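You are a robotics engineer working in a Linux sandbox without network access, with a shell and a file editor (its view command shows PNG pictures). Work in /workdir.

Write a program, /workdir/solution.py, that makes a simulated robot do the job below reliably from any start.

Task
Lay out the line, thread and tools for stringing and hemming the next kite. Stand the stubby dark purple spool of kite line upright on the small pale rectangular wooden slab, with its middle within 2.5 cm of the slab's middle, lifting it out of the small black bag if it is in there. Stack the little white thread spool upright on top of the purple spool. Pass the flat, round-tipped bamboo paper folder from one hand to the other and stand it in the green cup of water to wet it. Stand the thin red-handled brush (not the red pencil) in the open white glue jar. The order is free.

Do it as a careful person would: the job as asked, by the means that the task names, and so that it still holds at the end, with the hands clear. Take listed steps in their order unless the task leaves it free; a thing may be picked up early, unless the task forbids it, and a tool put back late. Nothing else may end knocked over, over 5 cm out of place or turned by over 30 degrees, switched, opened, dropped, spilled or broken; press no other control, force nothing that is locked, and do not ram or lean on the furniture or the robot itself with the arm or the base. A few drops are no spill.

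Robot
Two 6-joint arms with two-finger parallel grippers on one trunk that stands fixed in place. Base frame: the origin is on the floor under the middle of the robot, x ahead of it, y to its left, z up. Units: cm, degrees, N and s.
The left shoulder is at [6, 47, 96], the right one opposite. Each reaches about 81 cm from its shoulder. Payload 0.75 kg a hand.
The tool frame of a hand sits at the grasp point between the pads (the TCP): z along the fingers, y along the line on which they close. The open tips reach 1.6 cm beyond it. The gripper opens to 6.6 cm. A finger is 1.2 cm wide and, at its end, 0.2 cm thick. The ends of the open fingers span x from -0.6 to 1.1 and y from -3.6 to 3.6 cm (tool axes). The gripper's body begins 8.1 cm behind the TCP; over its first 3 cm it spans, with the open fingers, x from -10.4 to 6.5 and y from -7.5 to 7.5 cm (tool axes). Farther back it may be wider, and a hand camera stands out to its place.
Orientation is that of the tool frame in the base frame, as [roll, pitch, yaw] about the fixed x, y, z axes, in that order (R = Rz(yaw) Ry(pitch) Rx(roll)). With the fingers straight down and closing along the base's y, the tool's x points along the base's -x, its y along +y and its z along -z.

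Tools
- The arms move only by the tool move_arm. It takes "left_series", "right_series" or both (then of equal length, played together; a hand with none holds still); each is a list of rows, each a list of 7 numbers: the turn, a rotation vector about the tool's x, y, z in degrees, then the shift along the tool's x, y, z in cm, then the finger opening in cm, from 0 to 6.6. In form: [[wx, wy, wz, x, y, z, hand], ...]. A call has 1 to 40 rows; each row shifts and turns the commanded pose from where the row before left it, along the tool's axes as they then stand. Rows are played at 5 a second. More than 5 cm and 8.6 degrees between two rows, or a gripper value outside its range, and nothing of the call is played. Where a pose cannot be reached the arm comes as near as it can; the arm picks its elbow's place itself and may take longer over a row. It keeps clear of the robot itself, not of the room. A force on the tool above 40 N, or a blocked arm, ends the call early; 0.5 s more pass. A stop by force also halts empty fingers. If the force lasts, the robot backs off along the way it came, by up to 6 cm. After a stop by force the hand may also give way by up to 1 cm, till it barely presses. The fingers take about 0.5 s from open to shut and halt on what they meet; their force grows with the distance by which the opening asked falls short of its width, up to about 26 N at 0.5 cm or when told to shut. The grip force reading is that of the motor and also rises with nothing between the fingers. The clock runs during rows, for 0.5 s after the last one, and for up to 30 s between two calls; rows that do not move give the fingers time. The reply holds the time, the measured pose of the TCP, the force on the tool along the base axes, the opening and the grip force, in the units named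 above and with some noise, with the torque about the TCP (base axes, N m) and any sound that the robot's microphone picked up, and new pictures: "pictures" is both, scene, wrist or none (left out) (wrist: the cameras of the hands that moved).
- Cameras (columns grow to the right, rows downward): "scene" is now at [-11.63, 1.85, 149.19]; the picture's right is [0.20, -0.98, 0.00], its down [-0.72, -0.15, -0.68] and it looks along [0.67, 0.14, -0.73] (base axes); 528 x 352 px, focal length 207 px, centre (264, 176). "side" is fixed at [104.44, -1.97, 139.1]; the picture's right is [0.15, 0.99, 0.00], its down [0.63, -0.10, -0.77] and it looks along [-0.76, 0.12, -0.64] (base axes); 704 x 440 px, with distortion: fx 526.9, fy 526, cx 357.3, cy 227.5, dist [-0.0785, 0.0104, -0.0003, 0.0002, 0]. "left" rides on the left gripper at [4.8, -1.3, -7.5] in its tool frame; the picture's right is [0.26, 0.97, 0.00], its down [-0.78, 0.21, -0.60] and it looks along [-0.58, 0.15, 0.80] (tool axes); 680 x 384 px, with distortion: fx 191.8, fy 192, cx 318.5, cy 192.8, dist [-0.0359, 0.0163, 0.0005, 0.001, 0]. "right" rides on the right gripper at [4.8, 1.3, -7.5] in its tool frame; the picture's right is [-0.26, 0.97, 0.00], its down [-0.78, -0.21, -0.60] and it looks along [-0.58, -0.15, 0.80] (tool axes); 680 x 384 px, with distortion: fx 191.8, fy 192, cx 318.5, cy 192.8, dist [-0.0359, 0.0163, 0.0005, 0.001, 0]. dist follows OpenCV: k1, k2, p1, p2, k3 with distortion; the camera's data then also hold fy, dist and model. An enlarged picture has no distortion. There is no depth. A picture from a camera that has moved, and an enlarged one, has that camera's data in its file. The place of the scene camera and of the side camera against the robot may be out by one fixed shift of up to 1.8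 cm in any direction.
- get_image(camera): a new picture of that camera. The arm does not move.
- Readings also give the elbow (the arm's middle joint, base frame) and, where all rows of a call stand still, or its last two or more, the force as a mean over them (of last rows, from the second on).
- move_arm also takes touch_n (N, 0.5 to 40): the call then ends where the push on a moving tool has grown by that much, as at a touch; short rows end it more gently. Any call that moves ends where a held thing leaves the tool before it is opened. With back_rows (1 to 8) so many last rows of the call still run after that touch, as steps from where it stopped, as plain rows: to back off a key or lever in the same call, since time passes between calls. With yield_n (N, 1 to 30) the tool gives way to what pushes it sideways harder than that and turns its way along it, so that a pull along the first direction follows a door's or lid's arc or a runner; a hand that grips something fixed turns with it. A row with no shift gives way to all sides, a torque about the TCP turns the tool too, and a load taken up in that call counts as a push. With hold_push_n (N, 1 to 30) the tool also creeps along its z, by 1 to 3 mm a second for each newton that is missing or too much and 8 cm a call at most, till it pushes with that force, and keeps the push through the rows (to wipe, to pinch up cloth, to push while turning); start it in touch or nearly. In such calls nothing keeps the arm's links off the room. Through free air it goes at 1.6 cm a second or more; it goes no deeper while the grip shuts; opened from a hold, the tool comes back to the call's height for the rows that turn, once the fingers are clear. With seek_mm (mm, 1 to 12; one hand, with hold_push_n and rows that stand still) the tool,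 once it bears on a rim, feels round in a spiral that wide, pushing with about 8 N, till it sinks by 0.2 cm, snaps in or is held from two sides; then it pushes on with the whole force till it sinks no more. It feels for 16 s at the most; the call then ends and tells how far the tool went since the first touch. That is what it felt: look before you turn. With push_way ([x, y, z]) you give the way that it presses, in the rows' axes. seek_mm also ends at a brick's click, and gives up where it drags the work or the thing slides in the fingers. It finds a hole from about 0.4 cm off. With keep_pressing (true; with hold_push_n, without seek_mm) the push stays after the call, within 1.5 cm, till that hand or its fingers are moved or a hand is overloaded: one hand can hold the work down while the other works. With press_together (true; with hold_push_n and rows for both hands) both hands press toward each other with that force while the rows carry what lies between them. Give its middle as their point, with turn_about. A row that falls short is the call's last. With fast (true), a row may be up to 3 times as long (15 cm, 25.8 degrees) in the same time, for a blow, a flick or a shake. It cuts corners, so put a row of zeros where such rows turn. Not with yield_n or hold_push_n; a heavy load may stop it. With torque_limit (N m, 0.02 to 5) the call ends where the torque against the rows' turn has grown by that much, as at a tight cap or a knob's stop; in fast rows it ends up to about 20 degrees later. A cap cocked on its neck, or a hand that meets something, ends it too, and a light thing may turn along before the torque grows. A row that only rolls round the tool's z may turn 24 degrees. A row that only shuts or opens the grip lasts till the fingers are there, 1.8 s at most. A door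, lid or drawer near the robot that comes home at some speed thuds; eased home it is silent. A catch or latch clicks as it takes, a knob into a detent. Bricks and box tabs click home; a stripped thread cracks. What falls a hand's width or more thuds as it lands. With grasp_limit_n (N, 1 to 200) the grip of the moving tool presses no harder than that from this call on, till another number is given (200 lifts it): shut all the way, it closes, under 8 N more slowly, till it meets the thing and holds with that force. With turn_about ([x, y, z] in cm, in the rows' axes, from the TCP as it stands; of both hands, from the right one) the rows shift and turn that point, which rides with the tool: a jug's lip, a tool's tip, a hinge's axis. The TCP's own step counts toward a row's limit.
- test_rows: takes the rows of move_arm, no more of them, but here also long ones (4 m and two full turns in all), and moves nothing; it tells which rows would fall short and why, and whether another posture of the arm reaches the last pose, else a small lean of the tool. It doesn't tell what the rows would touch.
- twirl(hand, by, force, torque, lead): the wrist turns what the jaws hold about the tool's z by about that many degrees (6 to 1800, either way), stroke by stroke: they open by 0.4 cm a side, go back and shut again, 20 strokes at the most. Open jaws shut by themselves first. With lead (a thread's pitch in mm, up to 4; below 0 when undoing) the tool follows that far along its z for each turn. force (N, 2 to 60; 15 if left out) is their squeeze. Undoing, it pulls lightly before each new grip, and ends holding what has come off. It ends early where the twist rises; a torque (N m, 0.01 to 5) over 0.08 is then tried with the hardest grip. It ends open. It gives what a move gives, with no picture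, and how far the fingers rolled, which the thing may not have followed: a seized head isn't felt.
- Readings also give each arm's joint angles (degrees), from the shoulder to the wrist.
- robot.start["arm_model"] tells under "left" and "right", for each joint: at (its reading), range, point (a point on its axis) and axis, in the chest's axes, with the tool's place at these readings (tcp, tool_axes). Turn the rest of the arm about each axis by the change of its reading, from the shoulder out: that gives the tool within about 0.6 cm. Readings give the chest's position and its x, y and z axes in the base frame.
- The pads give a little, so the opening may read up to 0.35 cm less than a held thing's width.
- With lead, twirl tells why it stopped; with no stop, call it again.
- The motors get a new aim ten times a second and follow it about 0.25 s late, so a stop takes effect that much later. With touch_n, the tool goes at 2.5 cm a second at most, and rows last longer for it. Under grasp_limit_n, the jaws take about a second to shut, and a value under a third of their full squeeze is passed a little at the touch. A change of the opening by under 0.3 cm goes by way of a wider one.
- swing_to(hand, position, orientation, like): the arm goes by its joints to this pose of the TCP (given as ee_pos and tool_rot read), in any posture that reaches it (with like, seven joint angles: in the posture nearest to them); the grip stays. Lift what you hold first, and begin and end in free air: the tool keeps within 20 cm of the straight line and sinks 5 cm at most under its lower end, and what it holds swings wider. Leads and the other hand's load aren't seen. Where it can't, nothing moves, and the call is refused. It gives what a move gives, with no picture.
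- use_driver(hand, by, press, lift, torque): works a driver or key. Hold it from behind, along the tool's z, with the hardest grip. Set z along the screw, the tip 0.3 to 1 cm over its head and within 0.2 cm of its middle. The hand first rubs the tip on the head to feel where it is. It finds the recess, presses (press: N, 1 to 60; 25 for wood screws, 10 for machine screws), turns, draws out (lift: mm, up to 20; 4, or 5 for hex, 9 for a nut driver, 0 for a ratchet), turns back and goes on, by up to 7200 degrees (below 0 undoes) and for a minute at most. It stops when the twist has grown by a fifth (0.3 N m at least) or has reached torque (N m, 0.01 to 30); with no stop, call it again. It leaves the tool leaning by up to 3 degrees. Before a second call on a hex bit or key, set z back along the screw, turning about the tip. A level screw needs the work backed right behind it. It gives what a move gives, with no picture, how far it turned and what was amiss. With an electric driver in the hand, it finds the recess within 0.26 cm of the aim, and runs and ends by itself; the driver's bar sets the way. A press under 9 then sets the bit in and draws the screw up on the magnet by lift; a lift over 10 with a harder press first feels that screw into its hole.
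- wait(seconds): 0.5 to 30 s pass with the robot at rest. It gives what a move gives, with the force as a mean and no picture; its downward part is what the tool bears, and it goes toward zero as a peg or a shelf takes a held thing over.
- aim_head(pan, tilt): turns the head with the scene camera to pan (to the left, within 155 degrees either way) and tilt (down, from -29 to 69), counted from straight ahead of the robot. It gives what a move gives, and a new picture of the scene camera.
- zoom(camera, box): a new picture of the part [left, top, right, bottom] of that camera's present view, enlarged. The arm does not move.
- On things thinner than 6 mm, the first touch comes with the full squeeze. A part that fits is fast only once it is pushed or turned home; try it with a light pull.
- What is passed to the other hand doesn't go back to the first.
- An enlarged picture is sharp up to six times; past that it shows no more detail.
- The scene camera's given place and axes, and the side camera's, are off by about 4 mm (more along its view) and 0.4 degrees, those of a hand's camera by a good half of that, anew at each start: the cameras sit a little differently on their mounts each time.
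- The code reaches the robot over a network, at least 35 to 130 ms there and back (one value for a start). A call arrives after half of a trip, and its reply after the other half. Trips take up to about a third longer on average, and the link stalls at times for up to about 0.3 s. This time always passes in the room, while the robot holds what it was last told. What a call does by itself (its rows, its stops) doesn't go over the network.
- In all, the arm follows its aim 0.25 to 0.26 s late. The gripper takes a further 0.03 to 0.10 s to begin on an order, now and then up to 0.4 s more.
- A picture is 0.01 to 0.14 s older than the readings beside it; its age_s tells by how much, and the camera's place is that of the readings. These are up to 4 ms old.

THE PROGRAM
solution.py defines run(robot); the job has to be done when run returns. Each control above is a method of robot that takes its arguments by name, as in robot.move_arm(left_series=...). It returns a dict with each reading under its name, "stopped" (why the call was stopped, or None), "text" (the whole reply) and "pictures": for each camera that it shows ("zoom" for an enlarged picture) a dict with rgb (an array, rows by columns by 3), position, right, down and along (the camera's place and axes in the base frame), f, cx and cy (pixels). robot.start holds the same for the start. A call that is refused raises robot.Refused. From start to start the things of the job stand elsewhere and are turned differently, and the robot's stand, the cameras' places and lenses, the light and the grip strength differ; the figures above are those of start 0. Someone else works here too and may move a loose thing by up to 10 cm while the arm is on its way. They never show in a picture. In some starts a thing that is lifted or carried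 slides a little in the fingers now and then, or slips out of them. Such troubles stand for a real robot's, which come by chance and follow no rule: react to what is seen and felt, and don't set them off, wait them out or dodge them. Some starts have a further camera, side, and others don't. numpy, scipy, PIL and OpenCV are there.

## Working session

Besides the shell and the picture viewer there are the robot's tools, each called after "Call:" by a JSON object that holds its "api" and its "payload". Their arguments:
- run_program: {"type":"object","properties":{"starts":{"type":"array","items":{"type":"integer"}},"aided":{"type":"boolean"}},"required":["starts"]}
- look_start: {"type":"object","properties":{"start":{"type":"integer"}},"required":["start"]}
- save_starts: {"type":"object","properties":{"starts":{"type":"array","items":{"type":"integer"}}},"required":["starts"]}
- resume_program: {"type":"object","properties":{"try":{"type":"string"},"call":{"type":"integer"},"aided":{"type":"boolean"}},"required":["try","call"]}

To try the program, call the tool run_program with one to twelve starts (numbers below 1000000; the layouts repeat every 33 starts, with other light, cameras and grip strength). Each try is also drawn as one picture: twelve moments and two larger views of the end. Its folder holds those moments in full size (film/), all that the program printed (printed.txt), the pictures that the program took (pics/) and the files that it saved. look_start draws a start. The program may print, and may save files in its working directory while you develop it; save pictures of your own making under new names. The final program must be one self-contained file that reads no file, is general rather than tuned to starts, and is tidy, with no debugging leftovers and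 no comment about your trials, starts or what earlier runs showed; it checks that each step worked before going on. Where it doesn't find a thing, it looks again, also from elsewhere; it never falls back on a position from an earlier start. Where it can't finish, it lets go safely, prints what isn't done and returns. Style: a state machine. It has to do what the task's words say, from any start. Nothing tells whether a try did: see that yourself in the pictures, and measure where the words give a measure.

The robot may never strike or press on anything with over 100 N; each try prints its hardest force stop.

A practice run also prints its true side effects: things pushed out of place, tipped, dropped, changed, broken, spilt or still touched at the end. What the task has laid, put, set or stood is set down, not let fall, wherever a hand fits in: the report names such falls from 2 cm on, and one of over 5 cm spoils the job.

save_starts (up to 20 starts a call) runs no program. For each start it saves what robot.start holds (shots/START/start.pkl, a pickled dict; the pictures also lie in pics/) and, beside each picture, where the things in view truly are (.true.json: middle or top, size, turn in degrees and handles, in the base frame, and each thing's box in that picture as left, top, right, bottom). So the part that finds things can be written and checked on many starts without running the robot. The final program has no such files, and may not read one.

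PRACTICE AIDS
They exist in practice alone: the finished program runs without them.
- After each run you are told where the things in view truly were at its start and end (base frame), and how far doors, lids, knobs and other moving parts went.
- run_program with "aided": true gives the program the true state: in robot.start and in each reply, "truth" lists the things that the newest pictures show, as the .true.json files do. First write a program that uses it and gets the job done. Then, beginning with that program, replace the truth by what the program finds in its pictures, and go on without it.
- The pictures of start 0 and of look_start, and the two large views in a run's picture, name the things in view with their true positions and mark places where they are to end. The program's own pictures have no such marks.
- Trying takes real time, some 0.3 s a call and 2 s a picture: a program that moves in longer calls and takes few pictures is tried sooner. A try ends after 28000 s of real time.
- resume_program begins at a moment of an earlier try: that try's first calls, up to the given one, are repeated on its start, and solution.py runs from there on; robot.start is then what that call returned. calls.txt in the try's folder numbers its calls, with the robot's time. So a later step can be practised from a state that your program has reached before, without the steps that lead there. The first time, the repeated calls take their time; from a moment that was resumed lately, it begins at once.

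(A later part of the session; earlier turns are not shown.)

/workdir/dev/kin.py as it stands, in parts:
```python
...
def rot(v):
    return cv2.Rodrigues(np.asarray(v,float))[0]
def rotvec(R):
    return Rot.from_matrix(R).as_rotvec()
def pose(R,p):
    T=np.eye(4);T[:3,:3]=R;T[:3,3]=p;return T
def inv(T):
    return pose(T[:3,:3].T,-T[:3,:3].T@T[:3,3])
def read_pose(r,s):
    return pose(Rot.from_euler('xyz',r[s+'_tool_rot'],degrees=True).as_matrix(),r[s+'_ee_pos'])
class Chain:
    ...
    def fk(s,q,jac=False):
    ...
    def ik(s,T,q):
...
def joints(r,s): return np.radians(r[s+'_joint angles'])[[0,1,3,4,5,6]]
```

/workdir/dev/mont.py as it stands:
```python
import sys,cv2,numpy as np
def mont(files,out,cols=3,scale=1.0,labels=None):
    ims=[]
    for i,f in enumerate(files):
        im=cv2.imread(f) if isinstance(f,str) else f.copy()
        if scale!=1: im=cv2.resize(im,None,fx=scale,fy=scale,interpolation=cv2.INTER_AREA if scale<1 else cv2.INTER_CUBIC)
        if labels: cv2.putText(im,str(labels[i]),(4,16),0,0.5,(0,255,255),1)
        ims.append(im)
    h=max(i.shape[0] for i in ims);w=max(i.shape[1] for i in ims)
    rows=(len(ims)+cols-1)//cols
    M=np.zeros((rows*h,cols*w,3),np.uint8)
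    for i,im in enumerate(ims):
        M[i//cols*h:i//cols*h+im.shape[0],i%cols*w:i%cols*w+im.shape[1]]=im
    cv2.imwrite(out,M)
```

View /tmp/a.jpg

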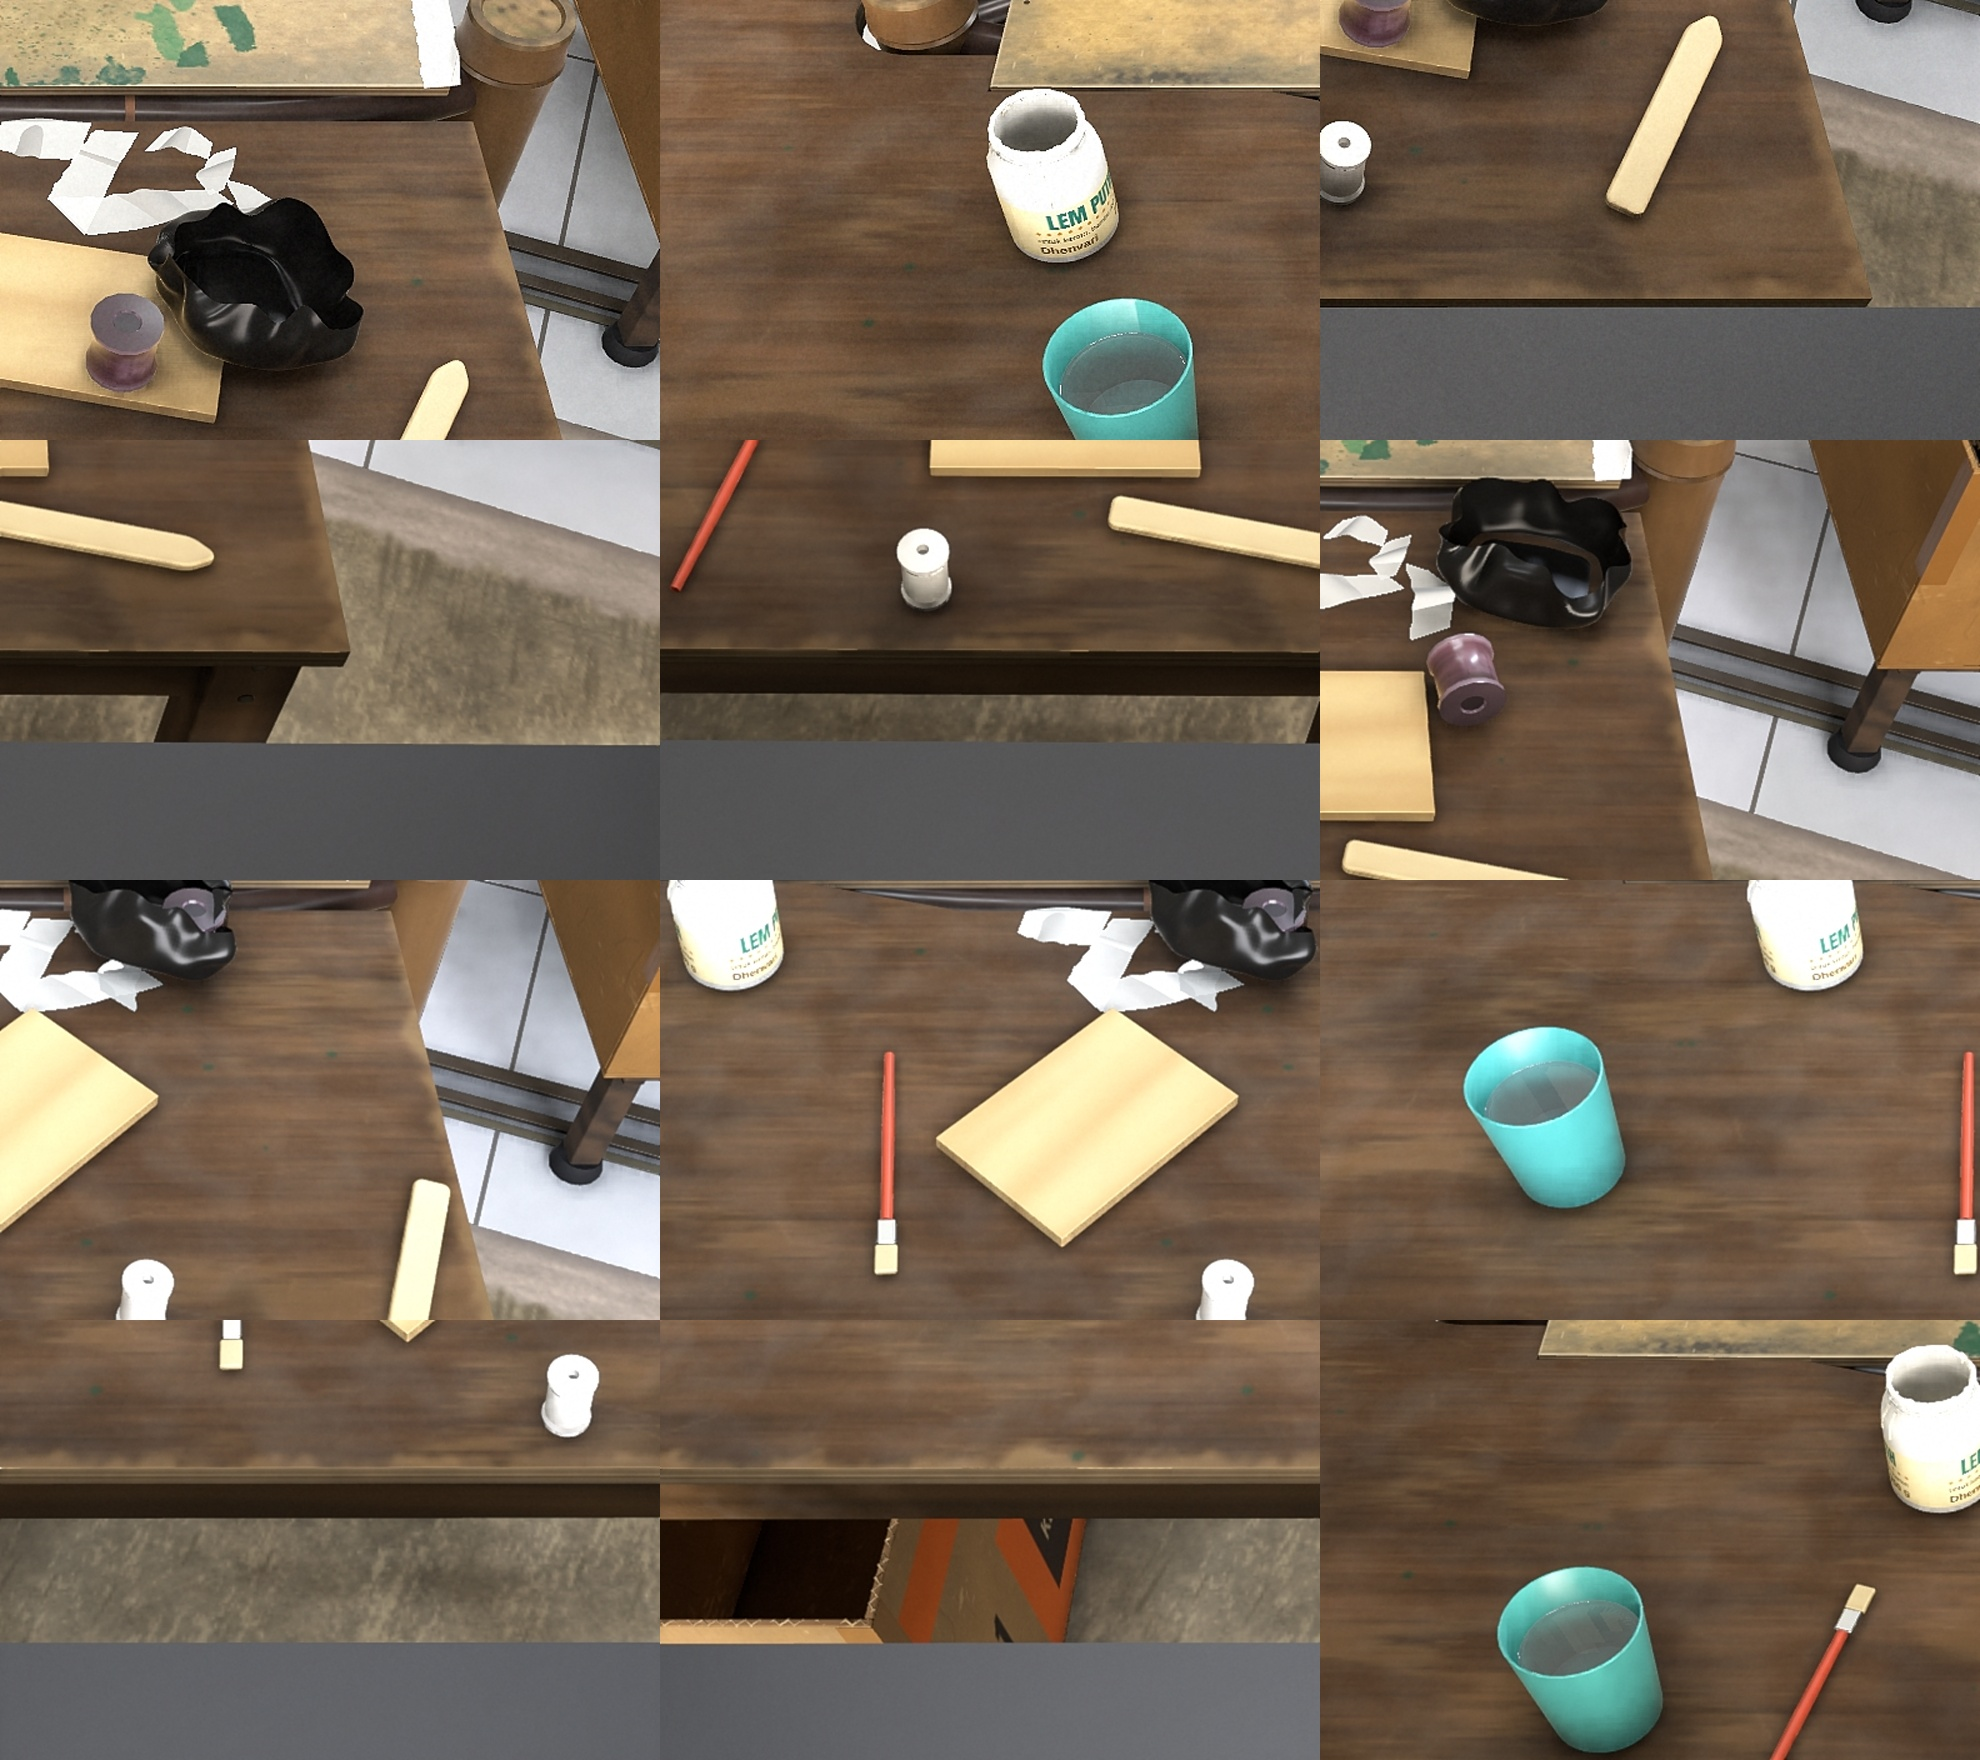

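View /tmp/b.jpg

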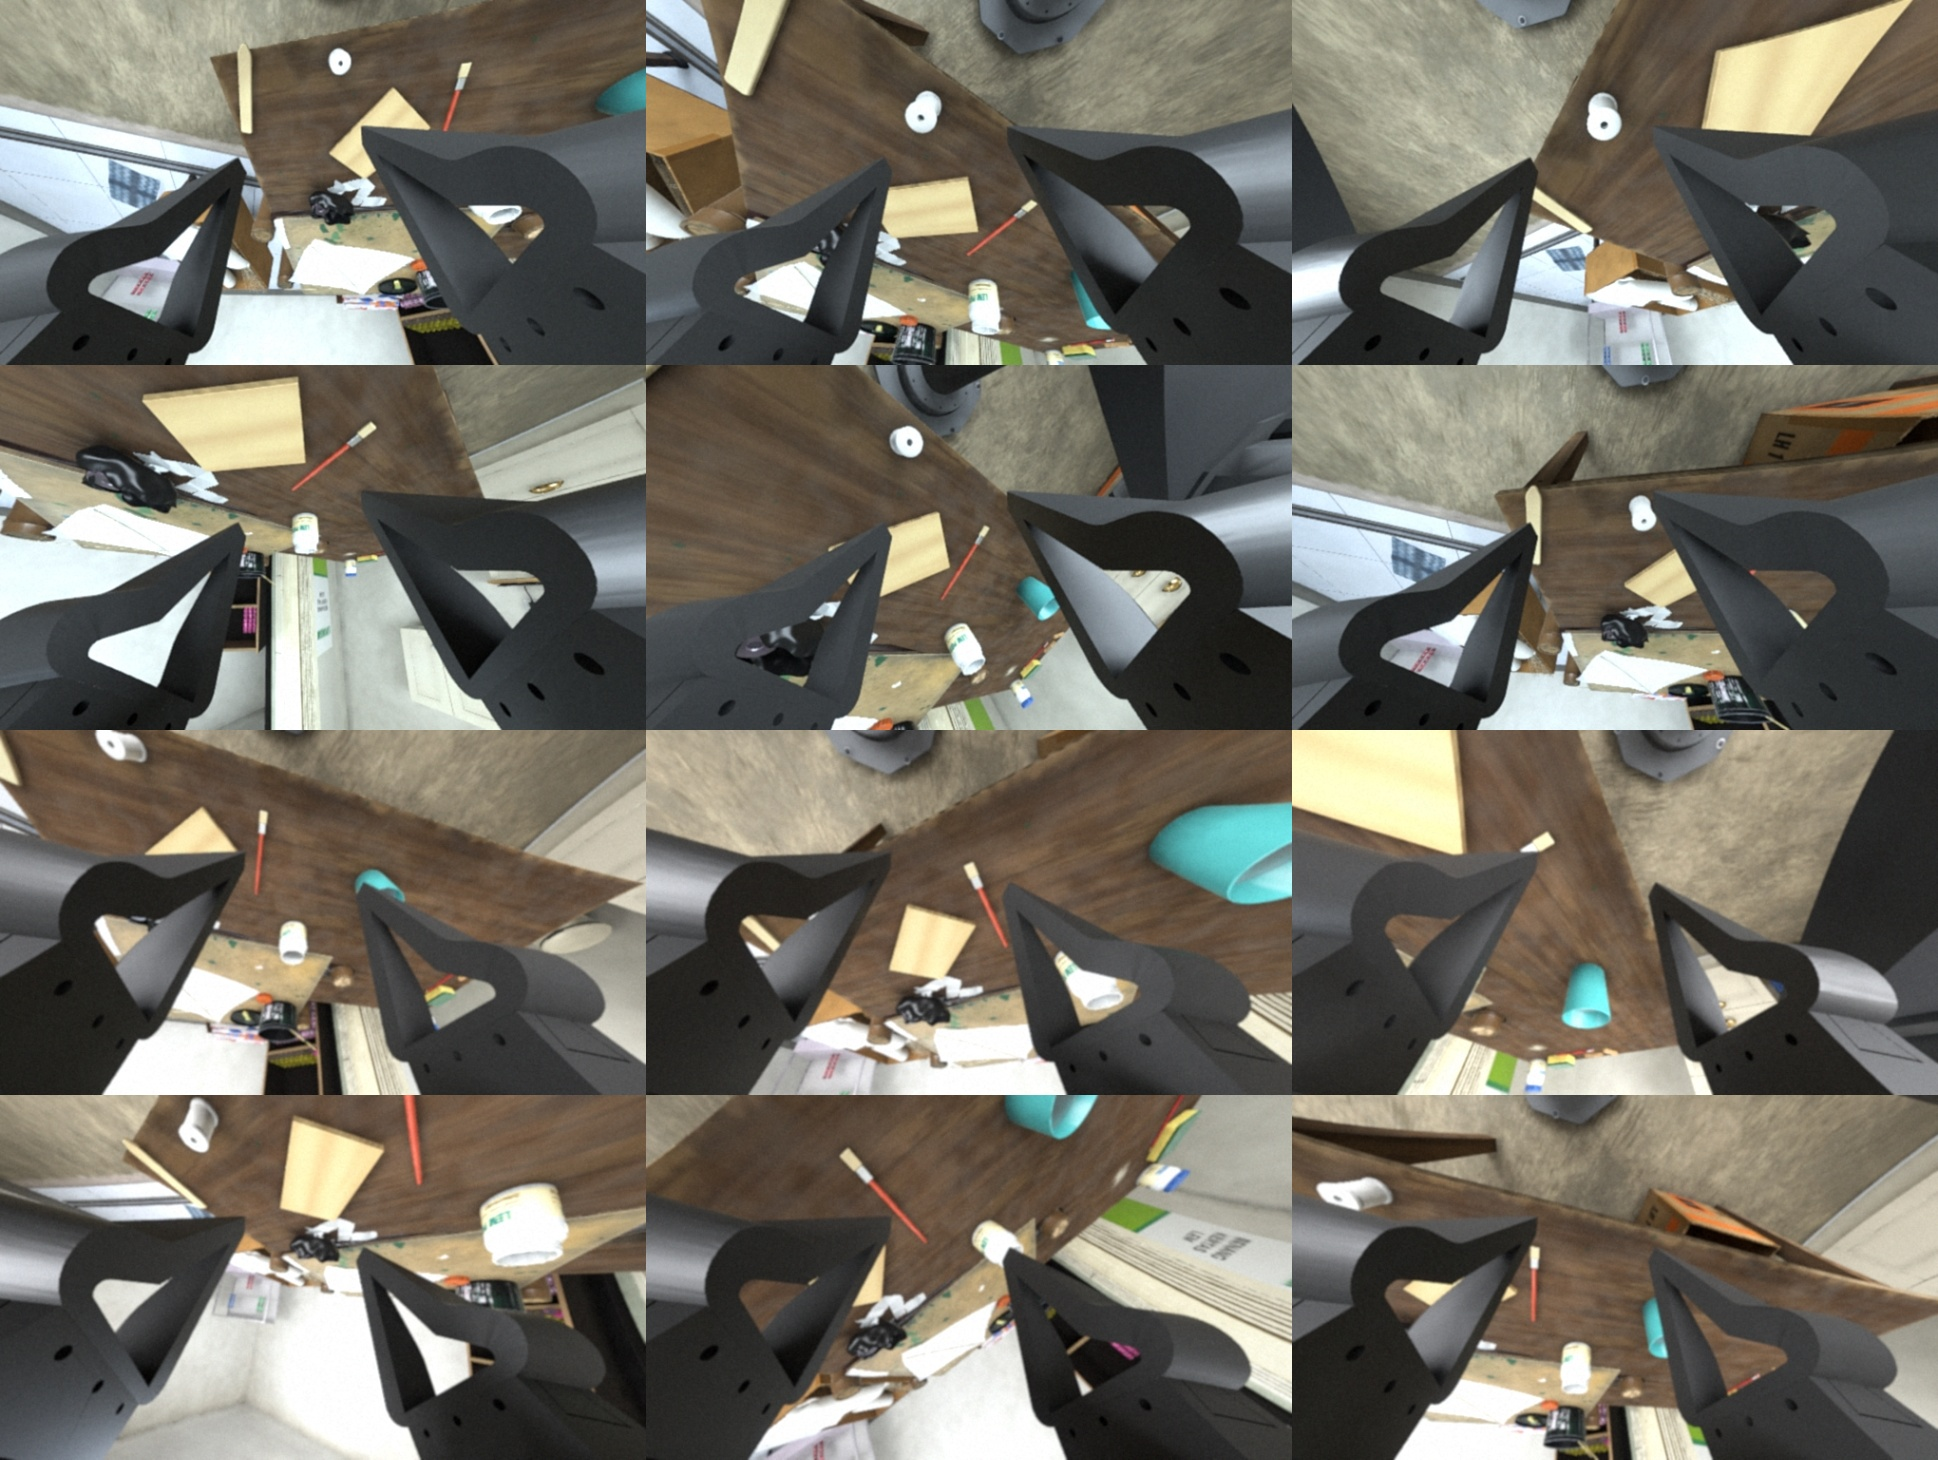

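```bash
cd /workdir/dev; cat > vis.py <<'E'
from kin import *
TABLE=71.8
class View:
    def __init__(s,pic,T=None):
        s.rgb=pic['rgb'];s.f=np.array([pic['f'],pic.get('fy',pic['f'])]);s.c=np.array([pic['cx'],pic['cy']])-0.5
        s.dist=pic.get('dist')
        u,_,v=np.linalg.svd(np.array([pic['right'],pic['down'],pic['along']]).T)
        s.T=pose(u@v,pic['position']) if T is None else T
        s.log=np.log(s.rgb.astype(np.float32)+6)
    def project(s,P,T=None):
        T=s.T if T is None else T
        Q=(P-T[:3,3])@T[:3,:3];z=Q[...,2:]
        n=Q[...,:2]/np.maximum(z,1e-3)
        if s.dist is not None:
            n=np.clip(n,-4,4)
            k1,k2,p1,p2,_=s.dist;x,y=n[...,0],n[...,1];r=x*x+y*y;g=1+k1*r+k2*r*r
            n=np.stack([x*g+2*p1*x*y+p2*(r+2*x*x),y*g+p1*(r+2*y*y)+2*p2*x*y],-1)
        return np.where(z>0.5,n*s.f+s.c,-1e4)
    def ray(s,uv):
        n=(np.asarray(uv,float)-s.c)/s.f
        if s.dist is not None: n=cv2.undistortPoints(n.reshape(-1,1,2),np.eye(3),np.array(s.dist)).reshape(n.shape)
        return np.concatenate([n,np.ones_like(n[...,:1])],-1)@s.T[:3,:3].T
def sample(im,uv,border=0):
    return cv2.remap(im,uv.astype(np.float32),None,cv2.INTER_LINEAR,borderMode=cv2.BORDER_CONSTANT,borderValue=border)
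def blur(a,s): return cv2.GaussianBlur(a,(0,0),s)
def mblur(a,m,s): return blur(a*m,s)/(blur(m,s)+1e-4)
def grid(x0,x1,y0,y1,st,z=TABLE):
    X,Y=np.meshgrid(np.arange(x0,x1,st),np.arange(y0,y1,st),indexing='ij');return np.dstack([X,Y,np.full_like(X,z)])
E
cat > t1.py <<'E'
from vis import *
from mont import *
import pickle
st,log=pickle.load(open('../runs/004_start7/log.pkl','rb'))
Z=[View(r['pictures']['zoom']) for n,k,r,c in log if n=='zoom']
G=grid(25,72,-35,40,0.12)
def bp(v):
    uv=v.project(G);L=sample(v.log,uv);m=(sample(np.ones(v.log.shape[:2],np.float32),uv)>0.99)
    Ls=blur(L,1.5);ch=Ls[...,0]-Ls[...,2];l=L.mean(2)
    m&=(ch>0.25)&(Ls.mean(2)<4.9)&(ch<0.9);m=cv2.erode(m.astype(np.uint8),np.ones((7,7))).astype(np.float32)
    return (mblur(l,m,1.5)-mblur(l,m,10))*m,m
a=[bp(v) for v in Z[1:]];M=sum(x[0] for x in a)/(sum(x[1] for x in a)+1e-3)
W=[View(p) for n,k,r,c in log if n=='move_arm' for p in r['pictures'].values()]
ims=[M,bp(Z[0])[0]]+[bp(W[i])[0] for i in (0,2,8,19)]
mont([cv2.cvtColor(np.clip(128+i*900,0,255).astype(np.uint8),8) for i in ims],'/tmp/a.jpg',3)
E
python3 t1.py
```

```text
(no output)
```

View /tmp/a.jpg

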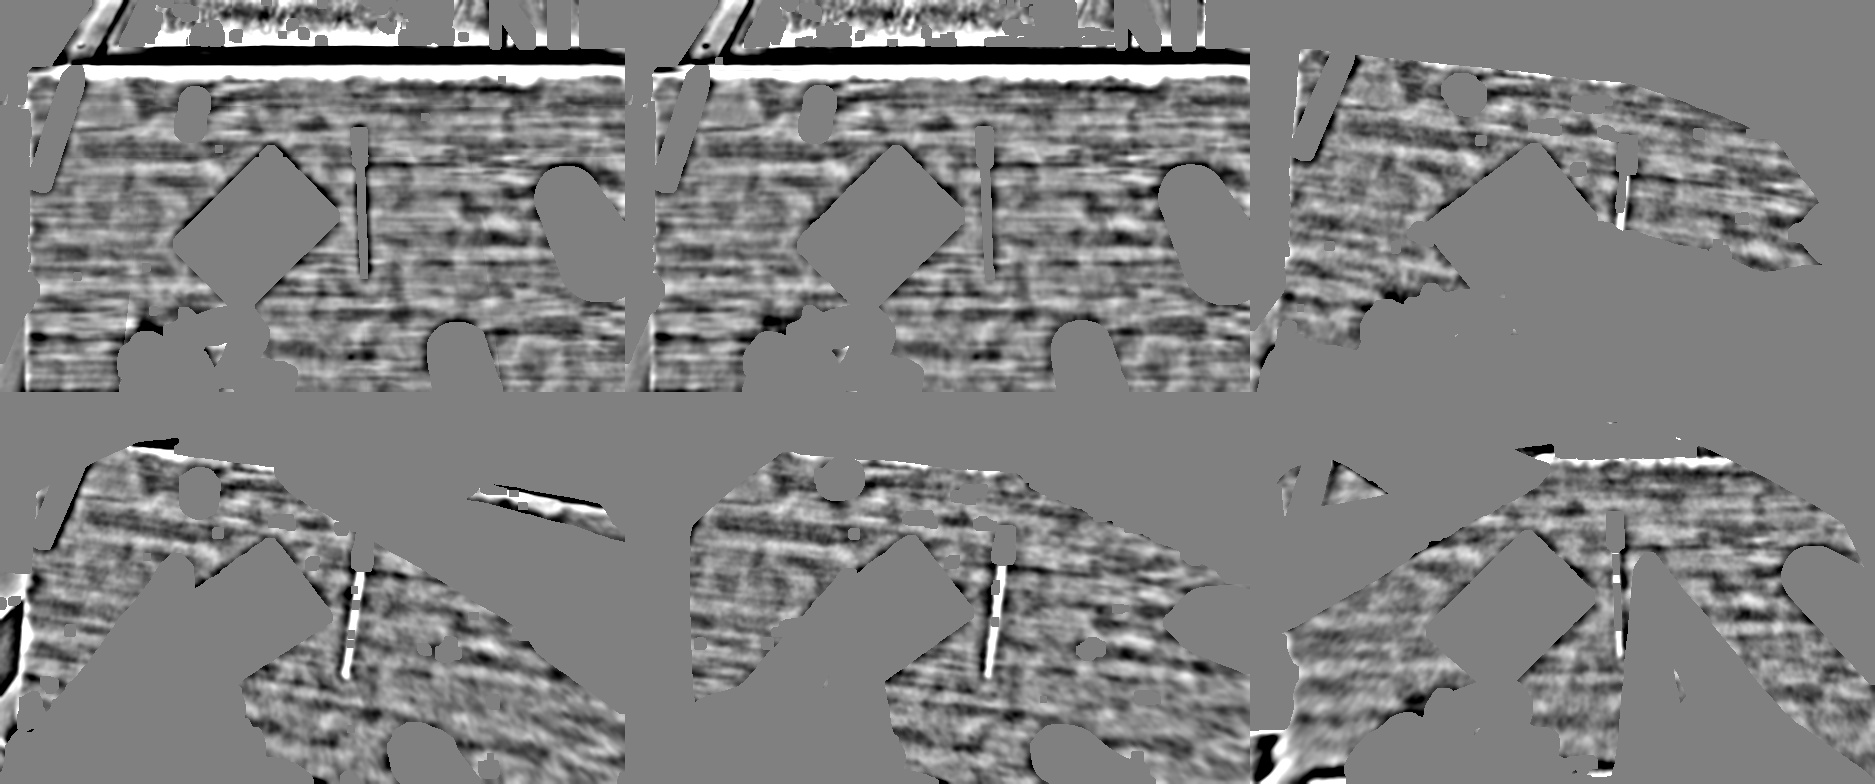

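```bash
cd /workdir/dev; cat > reg.py <<'E'
from vis import *
from scipy import ndimage, signal
import itertools
def disc(r): return cv2.getStructuringElement(cv2.MORPH_ELLIPSE,(2*int(round(r))+1,)*2)
def erode(m,r): return cv2.erode(m.astype(np.uint8),disc(r))>0
def dilate(m,r): return cv2.dilate(m.astype(np.uint8),disc(r))>0
MIX=np.array([[1/3,1/3,1/3],[1,0,-1],[-.5,1,-.5]],np.float32).T
def wood_like(c,ref,cell):
    d=blur(c,max(0.7,0.2/cell))-ref
    return (np.abs(d[...,0])<0.55)&(np.abs(d[...,1])<0.24)&(np.abs(d[...,2])<0.09)
def grain(l,m,cell,fine,wide):
    m=m.astype(np.float32);g=mblur(l,m,fine/cell)-mblur(l,m,wide/cell)
    return g/np.sqrt(mblur(g*g,m,1.5*wide/cell)+0.015**2)*m
class TableMap:
    LEVELS=((0.4,0.4,1.6),(0.2,0.18,0.9))
    def __init__(s,v):
        s.levels=[]
        for cell,fine,wide in s.LEVELS:
            G=grid(10,85,-50,70,cell);uv=v.project(G);c=sample(blur(v.log@MIX,cell*2),uv)
            mid=(np.abs(G[...,0]-45)<15)&(np.abs(G[...,1]-10)<25)
            ref=np.median(c[mid],0);m=wood_like(c,ref,cell)
            lab,n=ndimage.label(erode(m,1.0/cell));k=np.argmax(np.bincount(lab[mid])[1:])+1
            top=np.zeros(m.shape,np.uint8);cv2.fillConvexPoly(top,cv2.convexHull(np.argwhere(lab==k)[:,::-1].astype(np.int32)),1)
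            m=erode(m,0.4/cell)&dilate(top,0.4/cell)
            s.levels.append((G.astype(np.float32),grain(c[...,0],m,cell,fine,wide),m))
    def rectify(s,v,T,level,win):
        cell,fine,wide=s.LEVELS[level];G,g,m=[a[win] for a in s.levels[level]]
        uv=v.project(G,T.astype(np.float32));h,w=v.log.shape[:2]
        d=G-T[:3,3].astype(np.float32);r2=(d*d).sum(-1);foot=r2/np.abs(d[...,2])/v.f[0]
        ok=(uv[...,0]>1)&(uv[...,1]>1)&(uv[...,0]<w-2)&(uv[...,1]<h-2)&(foot<0.7)
        c=sample(v.soft[level],uv)
        pick=ok&m&(c[...,1]>0.25)
        if pick.sum()*cell**2<15: return None
        ok=erode(ok&wood_like(c,np.median(c[pick],0),cell),0.4/cell)
        return grain(c[...,0],ok,cell,fine,wide),ok,g,m,d,1/(1+(foot/0.3)**2)
    def window(s,T,level):
        cell=s.LEVELS[level][0];G=s.levels[level][0];r=min(40,8+1.5*(T[2,3]-TABLE));c=T[:2,3]+T[:2,2]*r*0.4
        a=np.maximum(((c-r-G[0,0,:2])/cell).astype(int),0);b=np.maximum(((c+r-G[0,0,:2])/cell).astype(int),a+30)
        return np.s_[a[0]:b[0],a[1]:b[1]]
    def refine(s,v,T,level,steps):
        cell=s.LEVELS[level][0];win=s.window(T,level)
        for i in range(steps):
            o=s.rectify(v,T,level,win)
            if o is None: return T,0,None
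            a,ok,g,m,d,w=o;use=erode(ok&m,1)
            if use.sum()<50:return T,0,None
            gx,gy=[x[use] for x in np.gradient((a+g)/2,cell)];d=d[use];w=w[use];a=a[use];g=g[use]
            n=np.stack([gx,gy,-(gx*d[:,0]+gy*d[:,1])/d[:,2]],1);J=np.hstack([n,np.cross(d,n)]).astype(float)
            r=a-g;k=w/(1+r*r);H=J.T@(J*k[:,None])
            e=1.4*np.linalg.solve(H+np.diag([5,5,5,2000,2000,2000]),J.T@(k*r))
            T=pose(rot(e[3:])@T[:3,:3],T[:3,3]+e[:3])
            if np.abs(e*[1,1,1,20,20,20]).max()<cell*0.03:break
        ncc=(w*a*g).sum()/np.sqrt((w*a*a).sum()*(w*g*g).sum())
        return T,ncc,(np.linalg.inv(H*cell**2/0.5/max(0.1,1-ncc)),w.sum()*cell**2,i)
    def search(s,v,T,turns,reach):
        cell=s.LEVELS[0][0];win=s.window(T,0);o=s.rectify(v,T,0,win)
        if o is None:return []
        a,ok,g,m,d,w=o;a=a*w;k=int(reach/cell);gp=np.pad(g,k);H,W=a.shape;out=[]
        src=np.float32([[W*.3,H*.3],[W*.7,H*.3],[W*.7,H*.7],[W*.3,H*.7]]);D=d[0,0]+np.c_[src[:,::-1]*cell,np.zeros(4)]
        pivot=T[:3,2]*9
        for t in turns:
            R=rot(t);sh=pivot-R@pivot;E=D@R.T;E=sh+E*((D[:,2]-sh[2])/E[:,2])[:,None]
            b=cv2.warpPerspective(a,cv2.getPerspectiveTransform(src,np.float32((E-d[0,0])[:,1::-1]/cell)),(W,H))
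            c=cv2.matchTemplate(gp,b,cv2.TM_CCORR)/np.linalg.norm(b);i=np.unravel_index(c.argmax(),c.shape)
            out.append((c.max(),pose(R@T[:3,:3],T[:3,3]+sh+np.r_[(np.array(i)-k)*cell,0])))
        return [T for c,T in sorted(out,key=lambda o:-o[0])[:4]]
    def locate(s,v,T,wide):
        c=v.log@MIX;v.soft=[blur(c,1.5),blur(c,0.8)]
        turns=[np.radians(t) for t in itertools.product(*[(-6,-3,0,3,6)]*3)] if wide else [np.zeros(3)]
        best=(T,0,None)
        for T0 in s.search(v,T,turns,4.5 if wide else 2):
            r=s.refine(v,T0,0,20)
            if r[1]>best[1]:best=r
            if r[1]>0.6:break
        return s.refine(v,best[0],1,10)+(best[1],)
E
cat > t2.py <<'E'
from reg import *
import pickle,time,sys
np.set_printoptions(precision=2,suppress=True,linewidth=200,sign=' ',floatmode='fixed')
out={}
for S in (0,7,12,14):
    st,log=pickle.load(open(f'../runs/004_start{S}/log.pkl','rb'))
    Z=[View(r['pictures']['zoom']) for n,k,r,c in log if n=='zoom']
    M=TableMap(Z[0]);out[S]=[];qp={}
    for n,k,r,c in log:
        if n!='move_arm':continue
        for side,p in r['pictures'].items():
            v=View(p);t=time.time();T,ncc,info,n0=M.locate(v,v.T,True)
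            F=read_pose(r,side);X=inv(v.T)@F;Ft=T@X;E=inv(F)@Ft
            out[S].append((side,joints(r,side),F,Ft,ncc,info[0],c[side]))
            if S in(0,) or ncc<0.6: print(S,side[0],'dp',Ft[:3,3]-F[:3,3],'tool rot',np.degrees(rotvec(E[:3,:3])),'ncc %.2f %.2f'%(n0,ncc),np.sqrt(np.diag(info[0]))[:3],'%d cm2 it %d %.1fs'%(info[1],info[2],time.time()-t))
pickle.dump(out,open('/tmp/reg.pkl','wb'))
E
python3 t2.py
```

```text
Traceback (most recent call last):
  File "/workdir/dev/t2.py", line 12, in <module>
    v=View(p);t=time.time();T,ncc,info,n0=M.locate(v,v.T,True)
                                          ~~~~~~~~^^^^^^^^^^^^
  File "/workdir/dev/reg.py", line 71, in locate
    for T0 in s.search(v,T,turns,4.5 if wide else 2):
              ~~~~~~~~^^^^^^^^^^^^^^^^^^^^^^^^^^^^^^
  File "/workdir/dev/reg.py", line 64, in search
    c=cv2.matchTemplate(gp,b,cv2.TM_CCORR)/np.linalg.norm(b);i=np.unravel_index(c.argmax(),c.shape)
      ~~~~~~~~~~~~~~~~~^^^^^^^^^^^^^^^^^^^
cv2.error: OpenCV(4.12.0) /io/opencv/modules/imgproc/src/templmatch.cpp:1168: error: (-215:Assertion failed) (depth == CV_8U || depth == CV_32F) && type == _templ.type() && _img.dims() <= 2 in function 'matchTemplate'
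```

```bash
cd /workdir/dev; sed -i 's/a=a\*w;k=int/a=np.float32(a*w);k=int/' reg.py; python3 t2.py
```

```text
0 r dp [ 0.11 -0.30  0.37] tool rot [-1.68  1.02  0.17] ncc 0.90 0.85 [ 0.10  0.07  0.06] 493 cm2 it 3 0.4s
0 r dp [ 0.20 -0.42  0.19] tool rot [-1.62  0.97  0.64] ncc 0.88 0.84 [ 0.06  0.05  0.04] 515 cm2 it 2 0.4s
0 r dp [ 0.27 -0.42 -0.05] tool rot [-1.52 -0.19  0.84] ncc 0.88 0.83 [ 0.03  0.04  0.04] 496 cm2 it 2 0.3s
0 r dp [ 0.44 -0.47  0.09] tool rot [-0.91 -1.19  0.78] ncc 0.90 0.84 [ 0.04  0.03  0.03] 489 cm2 it 2 0.4s
0 r dp [ 0.20 -0.22 -0.02] tool rot [-0.40  1.80  0.90] ncc 0.91 0.85 [ 0.05  0.05  0.05] 298 cm2 it 2 0.4s
0 r dp [ 0.63 -0.64  0.20] tool rot [-1.04 -0.41  1.08] ncc 0.90 0.82 [ 0.03  0.04  0.04] 412 cm2 it 2 0.3s
0 r dp [ 0.75 -0.84  0.20] tool rot [-0.24 -0.20  1.46] ncc 0.90 0.82 [ 0.05  0.06  0.06] 310 cm2 it 2 0.4s
0 r dp [ 0.55 -0.45  0.25] tool rot [ 0.22 -1.49  0.39] ncc 0.92 0.84 [ 0.05  0.04  0.03] 504 cm2 it 2 0.3s
0 r dp [ 0.51 -0.38  0.51] tool rot [-1.27 -1.56  0.08] ncc 0.86 0.82 [ 0.05  0.04  0.03] 598 cm2 it 3 0.4s
0 r dp [ 0.32 -0.77 -0.18] tool rot [-1.96  0.53 -0.14] ncc 0.93 0.86 [ 0.05  0.06  0.04] 399 cm2 it 1 0.3s
0 r dp [ 0.03 -0.48  0.06] tool rot [-1.61  1.14  0.76] ncc 0.89 0.85 [ 0.03  0.05  0.04] 445 cm2 it 2 0.3s
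0 r dp [ 0.17 -0.47  0.12] tool rot [-1.69  1.02  0.64] ncc 0.89 0.84 [ 0.05  0.05  0.04] 514 cm2 it 2 0.4s
0 r dp [ 0.21 -0.39  0.18] tool rot [-1.58  1.09  0.68] ncc 0.84 0.81 [ 0.06  0.05  0.04] 495 cm2 it 2 0.4s
0 r dp [ 0.27 -0.45  0.15] tool rot [-1.75  1.20  0.66] ncc 0.86 0.82 [ 0.07  0.05  0.04] 452 cm2 it 2 0.3s
0 r dp [ 0.19 -0.44  0.12] tool rot [-1.75  0.95  0.64] ncc 0.90 0.83 [ 0.05  0.06  0.03] 457 cm2 it 2 0.4s
0 r dp [ 0.15 -0.46  0.11] tool rot [-1.74  0.89  0.63] ncc 0.91 0.85 [ 0.05  0.06  0.03] 479 cm2 it 2 0.3s
0 r dp [ 0.17 -0.44  0.16] tool rot [-1.68  0.97  0.62] ncc 0.89 0.84 [ 0.05  0.05  0.04] 516 cm2 it 3 0.3s
0 l dp [ 0.47 -0.15  0.66] tool rot [ 1.32  0.72 -2.83] ncc 0.87 0.79 [ 0.05  0.05  0.03] 791 cm2 it 3 0.4s
0 l dp [ 0.64 -0.17  0.55] tool rot [ 1.17  0.85 -3.24] ncc 0.88 0.81 [ 0.03  0.03  0.02] 748 cm2 it 2 0.4s
0 l dp [ 0.49 -0.14  0.51] tool rot [ 1.48  0.41 -3.31] ncc 0.80 0.75 [ 0.03  0.04  0.04] 503 cm2 it 2 0.4s
0 l dp [ 0.42  0.11  0.54] tool rot [ 1.27 -0.71 -3.33] ncc 0.89 0.82 [ 0.03  0.03  0.03] 572 cm2 it 2 0.4s
0 l dp [ 0.86 -0.14  0.51] tool rot [ 0.03  1.40 -3.35] ncc 0.87 0.80 [ 0.04  0.04  0.05] 367 cm2 it 3 0.3s
0 l dp [ 0.65  0.02  0.53] tool rot [ 1.34 -0.08 -3.57] ncc 0.90 0.84 [ 0.04  0.05  0.04] 411 cm2 it 3 0.4s
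0 l dp [ 0.68  0.34  0.50] tool rot [ 0.91  0.10 -3.97] ncc 0.89 0.82 [ 0.04  0.06  0.05] 356 cm2 it 3 0.4s
0 l dp [ 0.55  0.26  0.67] tool rot [ 0.45 -1.38 -3.07] ncc 0.88 0.81 [ 0.07  0.04  0.03] 521 cm2 it 4 0.4s
0 l dp [ 0.44 -0.01  0.22] tool rot [ 1.61  0.28 -2.79] ncc 0.89 0.81 [ 0.05  0.04  0.05] 468 cm2 it 3 0.4s
0 l dp [ 0.90 -0.13  1.04] tool rot [ 1.62 -0.31 -2.94] ncc 0.83 0.79 [ 0.06  0.05  0.04] 508 cm2 it 2 0.3s
0 l dp [ 0.55 -0.09  0.45] tool rot [ 1.05  0.96 -3.44] ncc 0.85 0.79 [ 0.02  0.05  0.03] 573 cm2 it 3 0.3s
0 l dp [ 0.65 -0.18  0.51] tool rot [ 1.17  0.90 -3.22] ncc 0.87 0.80 [ 0.03  0.03  0.02] 742 cm2 it 3 0.4s
0 l dp [ 0.63 -0.19  0.52] tool rot [ 1.19  0.88 -3.19] ncc 0.87 0.80 [ 0.03  0.03  0.02] 732 cm2 it 3 0.4s
0 l dp [ 0.64 -0.17  0.54] tool rot [ 1.19  0.90 -3.22] ncc 0.87 0.80 [ 0.03  0.03  0.02] 704 cm2 it 3 0.4s
0 l dp [ 0.64 -0.16  0.54] tool rot [ 1.18  0.90 -3.24] ncc 0.87 0.80 [ 0.04  0.04  0.02] 611 cm2 it 3 0.4s
0 l dp [ 0.66 -0.17  0.55] tool rot [ 1.18  0.95 -3.22] ncc 0.88 0.82 [ 0.06  0.04  0.03] 571 cm2 it 2 0.4s
0 l dp [ 0.65 -0.15  0.51] tool rot [ 1.23  0.88 -3.20] ncc 0.87 0.80 [ 0.03  0.03  0.02] 740 cm2 it 3 0.4s
```

```bash
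cd /workdir/dev; cat > t3.py <<'E'
from kin import *
import pickle
np.set_printoptions(precision=2,suppress=True,linewidth=200,sign=' ',floatmode='fixed')
D=pickle.load(open('/tmp/reg.pkl','rb'))
def sk(v):return np.cross(np.eye(3),v)
for S,L in D.items():
    st=pickle.load(open(f'../shots/{S}/start.pkl','rb'));ch={s:Chain(st,s) for s in('left','right')}
    A=[];b=[]
    for side,q,F,Ft,ncc,cov,cmd in L:
        _,J,P=ch[side].fk(q,True);R=F[:3,:3];p=F[:3,3]-[42,0,71.8]
        W=np.zeros((6,7));W[:3,:3]=np.eye(3);W[:3,3:6]=-sk(p);W[3:,3:6]=np.eye(3);W[:3,6]=p
        # gravity moments
        g=np.array([0,0,-1.]);cm=(F[:3,3]+P[4])/2
        tq=[J[3:,j]@np.cross(cm-P[j],g)/(40 if j<3 else 10) for j in range(6)]
        B=np.hstack([J,np.vstack([R,np.zeros((3,3))]),np.vstack([np.zeros((3,2)),R[:,:2]]),(J*tq)[:,1:5]])
        Z=np.zeros_like(B)
        A.append(np.hstack([W]+([B,Z] if side=='left' else [Z,B])));b.append(np.r_[Ft[:3,3]-F[:3,3],rotvec(Ft[:3,:3]@R.T)])
    A=np.array(A);b=np.array(b);w=1/np.array([.05]*3+[np.radians(.12)]*3);d=np.radians
    pr=np.r_[[1.5]*3,[d(.5)]*3,.02,np.tile(np.r_[d([1,1,1,2,2,4]),[.3]*3,[d(.5)]*2,[d(1)]*4],2)]
    M=(A*w[:,None]).reshape(-1,A.shape[2]);C=np.linalg.inv(M.T@M+np.diag(pr**-2.));x=C@M.T@(b*w).ravel()
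    r=b-A@x
    print(S,'raw rms',np.sqrt((b**2).mean(0))*[1,1,1,57,57,57],'res',r.std(0)*[1,1,1,57,57,57],'max',np.abs(r).max(0)*[1,1,1,57,57,57])
    print('  world',x[:3],np.degrees(x[3:6]),'scale %.4f+-%.4f'%(x[6],C[6,6]**.5))
    for o in(7,22): print('  dq',np.degrees(x[o:o+6]),'tool',x[o+6:o+9],np.degrees(x[o+9:o+11]),'sag',np.degrees(x[o+11:o+15]))
E
python3 t3.py
```

```text
0 raw rms [ 0.51  0.37  0.43  1.40  1.09  2.24] res [ 0.04  0.04  0.04  0.07  0.10  0.05] max [ 0.11  0.11  0.12  0.14  0.23  0.19]
  world [ 0.93 -0.61  0.10] [-0.21 -0.39 -0.64] scale 0.0154+-0.0018
  dq [-0.78 -0.49  0.86  1.53 -0.14  2.57] tool [ 0.06 -0.27 -0.30] [ 0.28  0.02] sag [-0.04  0.22  0.12 -0.19]
  dq [-0.37 -0.24  0.73  2.16 -0.97 -1.07] tool [ 0.16 -0.06  0.17] [-0.05  0.27] sag [-0.01 -0.18  0.18  0.09]
7 raw rms [ 0.29  0.78  0.33  1.78  2.42  4.96] res [ 0.04  0.03  0.04  0.07  0.10  0.05] max [ 0.14  0.09  0.12  0.16  0.29  0.17]
  world [-0.08 -0.83  0.03] [ 0.13 -0.08 -0.04] scale 0.0112+-0.0018
  dq [ 0.56  0.54 -0.01 -1.80 -0.36  1.23] tool [-0.24 -0.05 -0.39] [-0.29 -0.28] sag [-0.09 -0.17 -0.18  0.02]
  dq [ 1.38  0.32 -0.64 -3.66 -0.61 -4.55] tool [-0.17  0.10  0.04] [ 0.02 -0.04] sag [ 0.33  0.27 -0.14 -0.30]
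12 raw rms [ 0.72  0.89  0.47  1.99  0.79  3.67] res [ 0.06  0.04  0.06  0.08  0.15  0.06] max [ 0.17  0.11  0.14  0.19  0.39  0.18]
  world [ 0.72  0.45 -0.07] [ 0.23  0.37 -0.17] scale 0.0175+-0.0018
  dq [ 0.30  0.02 -0.19 -1.84  0.53 -2.83] tool [ 0.13 -0.06 -0.09] [-0.18  0.06] sag [ 0.04  0.11 -0.03  0.10]
  dq [ 0.08 -0.17 -0.73  1.14 -0.80  3.18] tool [ 0.13  0.18 -0.09] [ 0.05  0.11] sag [ 0.09  0.65  0.16 -0.44]
14 raw rms [ 1.01  0.44  0.33  2.22  0.69  1.90] res [ 0.03  0.03  0.05  0.09  0.10  0.05] max [ 0.09  0.09  0.14  0.25  0.22  0.18]
  world [ 0.47 -0.31  0.02] [ 0.17  0.07 -0.31] scale 0.0043+-0.0018
  dq [-0.09 -0.05  0.77 -0.02 -1.26  1.09] tool [-0.22  0.01  0.26] [ 0.18 -0.10] sag [-0.03 -0.93  0.01  0.27]
  dq [-0.79 -0.49 -0.06  2.19 -2.18  0.78] tool [-0.34  0.02  0.50] [-0.11  0.16] sag [ 0.09  1.04  0.22 -0.37]
```

```bash
cd /workdir/dev; cat > t4.py <<'E'
from kin import *
import pickle
np.set_printoptions(precision=2,suppress=True,linewidth=200,sign=' ',floatmode='fixed')
for S in (0,7,12,14):
    st,log=pickle.load(open(f'../runs/004_start{S}/log.pkl','rb'))
    for side in('left','right'):
        c=Chain(st,side);qp=joints(st,side);D=[];E=[];Rr=[]
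        for n,k,r,cmd in log:
            if side+'_series' not in k or len(k[side+'_series'])<2:continue
            q=joints(r,side);qc=c.ik(cmd[side],q);qm=c.ik(read_pose(r,side),q)
            D.append(np.degrees(qc-qp));E.append(np.degrees(qc-qm));qp=qm
            _,J,P=c.fk(q,True);Rr.append([np.linalg.norm((P[4]-P[1])[:2]),np.linalg.norm((P[4]-P[2])[:2])])
        D=np.array(D);E=np.array(E)
        if S==0 and side=='left':
            for d,e,r in zip(D,E,Rr):print(np.round(d).astype(int),e,np.array(r))
        print(S,side[0],'+',np.array([E[D[:,j]>3,j].mean() for j in range(6)]),'-',np.array([E[D[:,j]<-3,j].mean() for j in range(6)]),'sd',np.array([np.abs(E[np.abs(D[:,j])>3,j]).std() for j in range(6)]))
E
python3 t4.py; python3 -c "
from mont import *
import glob
f=sorted(glob.glob('/workdir/runs/004_start14/pics/*right.png'))
ims=[cv2.imread(f[i])[120:260,200:480] for i in (3,9,13,14,15,16)]
ims=[(255*(i/255.)**0.6).astype(np.uint8) for i in ims]
mont(ims,'/tmp/a.jpg',2,3)"
```

```text
[-75 -24  33   0 -10 -75] [ 0.27 -1.48  0.16 -0.90 -0.08  0.30] [ 27.11  29.55]
[ 70  35 -40  -1   4  70] [ 0.34  0.61 -0.42 -0.28 -0.05  0.16] [ 44.98  29.91]
[  3   9   6   0 -15   3] [ 0.18  0.61  0.56 -0.19 -0.38  0.04] [ 47.39  28.51]
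[  6   6   0   0  -5 -34] [ 0.20  0.58 -0.06  0.03 -0.42 -0.41] [ 48.50  27.55]
[ -1   2  -2   0   0 -51] [ 0.01  0.54 -0.25 -0.22 -0.19  0.09] [ 49.08  27.67]
[ -1  -2   5   0  -2 139] [-0.08 -2.08  0.94 -0.02 -0.58  0.32] [ 48.15  26.89]
[ -4   3  -9  -1 -15 -98] [-0.14  0.38 -0.19 -0.07 -0.18 -0.09] [ 50.36  28.24]
[  5 -16  27 -14 -30  17] [ 0.32 -1.76  0.74 -1.10 -0.70  1.11] [ 41.85  25.63]
[ -8  11 -30  13  56 -94] [-0.05  0.38 -0.08 -0.17 -0.15 -0.02] [ 50.05  29.34]
[ 12   7  -7 -30   7  92] [ 0.18  0.47 -0.33 -0.26  0.08  0.11] [ 52.59  29.32]
[-22   0   1  59  -1 -31] [-0.11 -0.23  0.85  0.10 -0.40 -0.49] [ 52.59  29.32]
[ 18 -24  39 -30 -21  68] [ 0.29 -1.56  0.75 -0.13 -0.53  0.16] [ 40.55  26.56]
[ -5  11 -20   0   7  -5] [-0.23  0.57 -0.32 -0.14 -0.10 -0.18] [ 47.24  28.36]
[-66 -46  35   0  11 -66] [ 0.43 -1.08 -0.05 -0.96  0.48  0.47] [ 25.83  29.60]
0 l + [ 0.26  0.54  0.52 -0.04  0.05  0.37] - [ 0.03 -1.47 -0.27 -0.50 -0.38 -0.04] sd [ 0.10  0.49  0.28  0.38  0.21  0.28]
0 r + [ 0.24  0.57  0.59  0.22  0.19  0.29] - [-0.10 -1.43 -0.20 -0.51 -0.45 -0.03] sd [ 0.08  0.48  0.29  0.24  0.26  0.23]
7 l + [ 0.16  0.58  0.25 -0.18  0.12  0.41] - [ 0.17 -1.31 -0.18 -0.55 -0.35  0.10] sd [ 0.24  0.37  0.23  0.20  0.18  0.32]
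7 r + [-0.00 -0.40  0.18  1.24  0.28 -0.46] - [-0.21 -1.86 -0.65  1.49 -0.25 -0.58] sd [ 0.08  0.91  0.27  0.52  0.15  0.35]
12 l + [ 0.20  0.83  0.11 -0.05  0.64  0.26] - [ 0.24 -1.15 -0.88 -0.09 -0.19  0.18] sd [ 0.29  0.29  0.55  0.13  0.30  0.32]
12 r + [ 0.27  0.41  0.49  0.11  0.03  0.36] - [ 0.00 -1.33 -0.17 -0.75 -0.34 -0.08] sd [ 0.13  0.55  0.28  0.39  0.25  0.33]
14 l + [ 0.17  0.58  0.16  0.27  0.32  0.04] - [ 0.03 -1.17 -0.30  0.20 -0.18 -0.07] sd [ 0.10  0.34  0.16  0.23  0.20  0.16]
14 r + [ 0.17  0.62  0.37 -0.10  0.16  0.32] - [ 0.07 -1.27 -0.43 -0.55 -0.12  0.10] sd [ 0.20  0.34  0.21  0.26  0.13  0.26]
```

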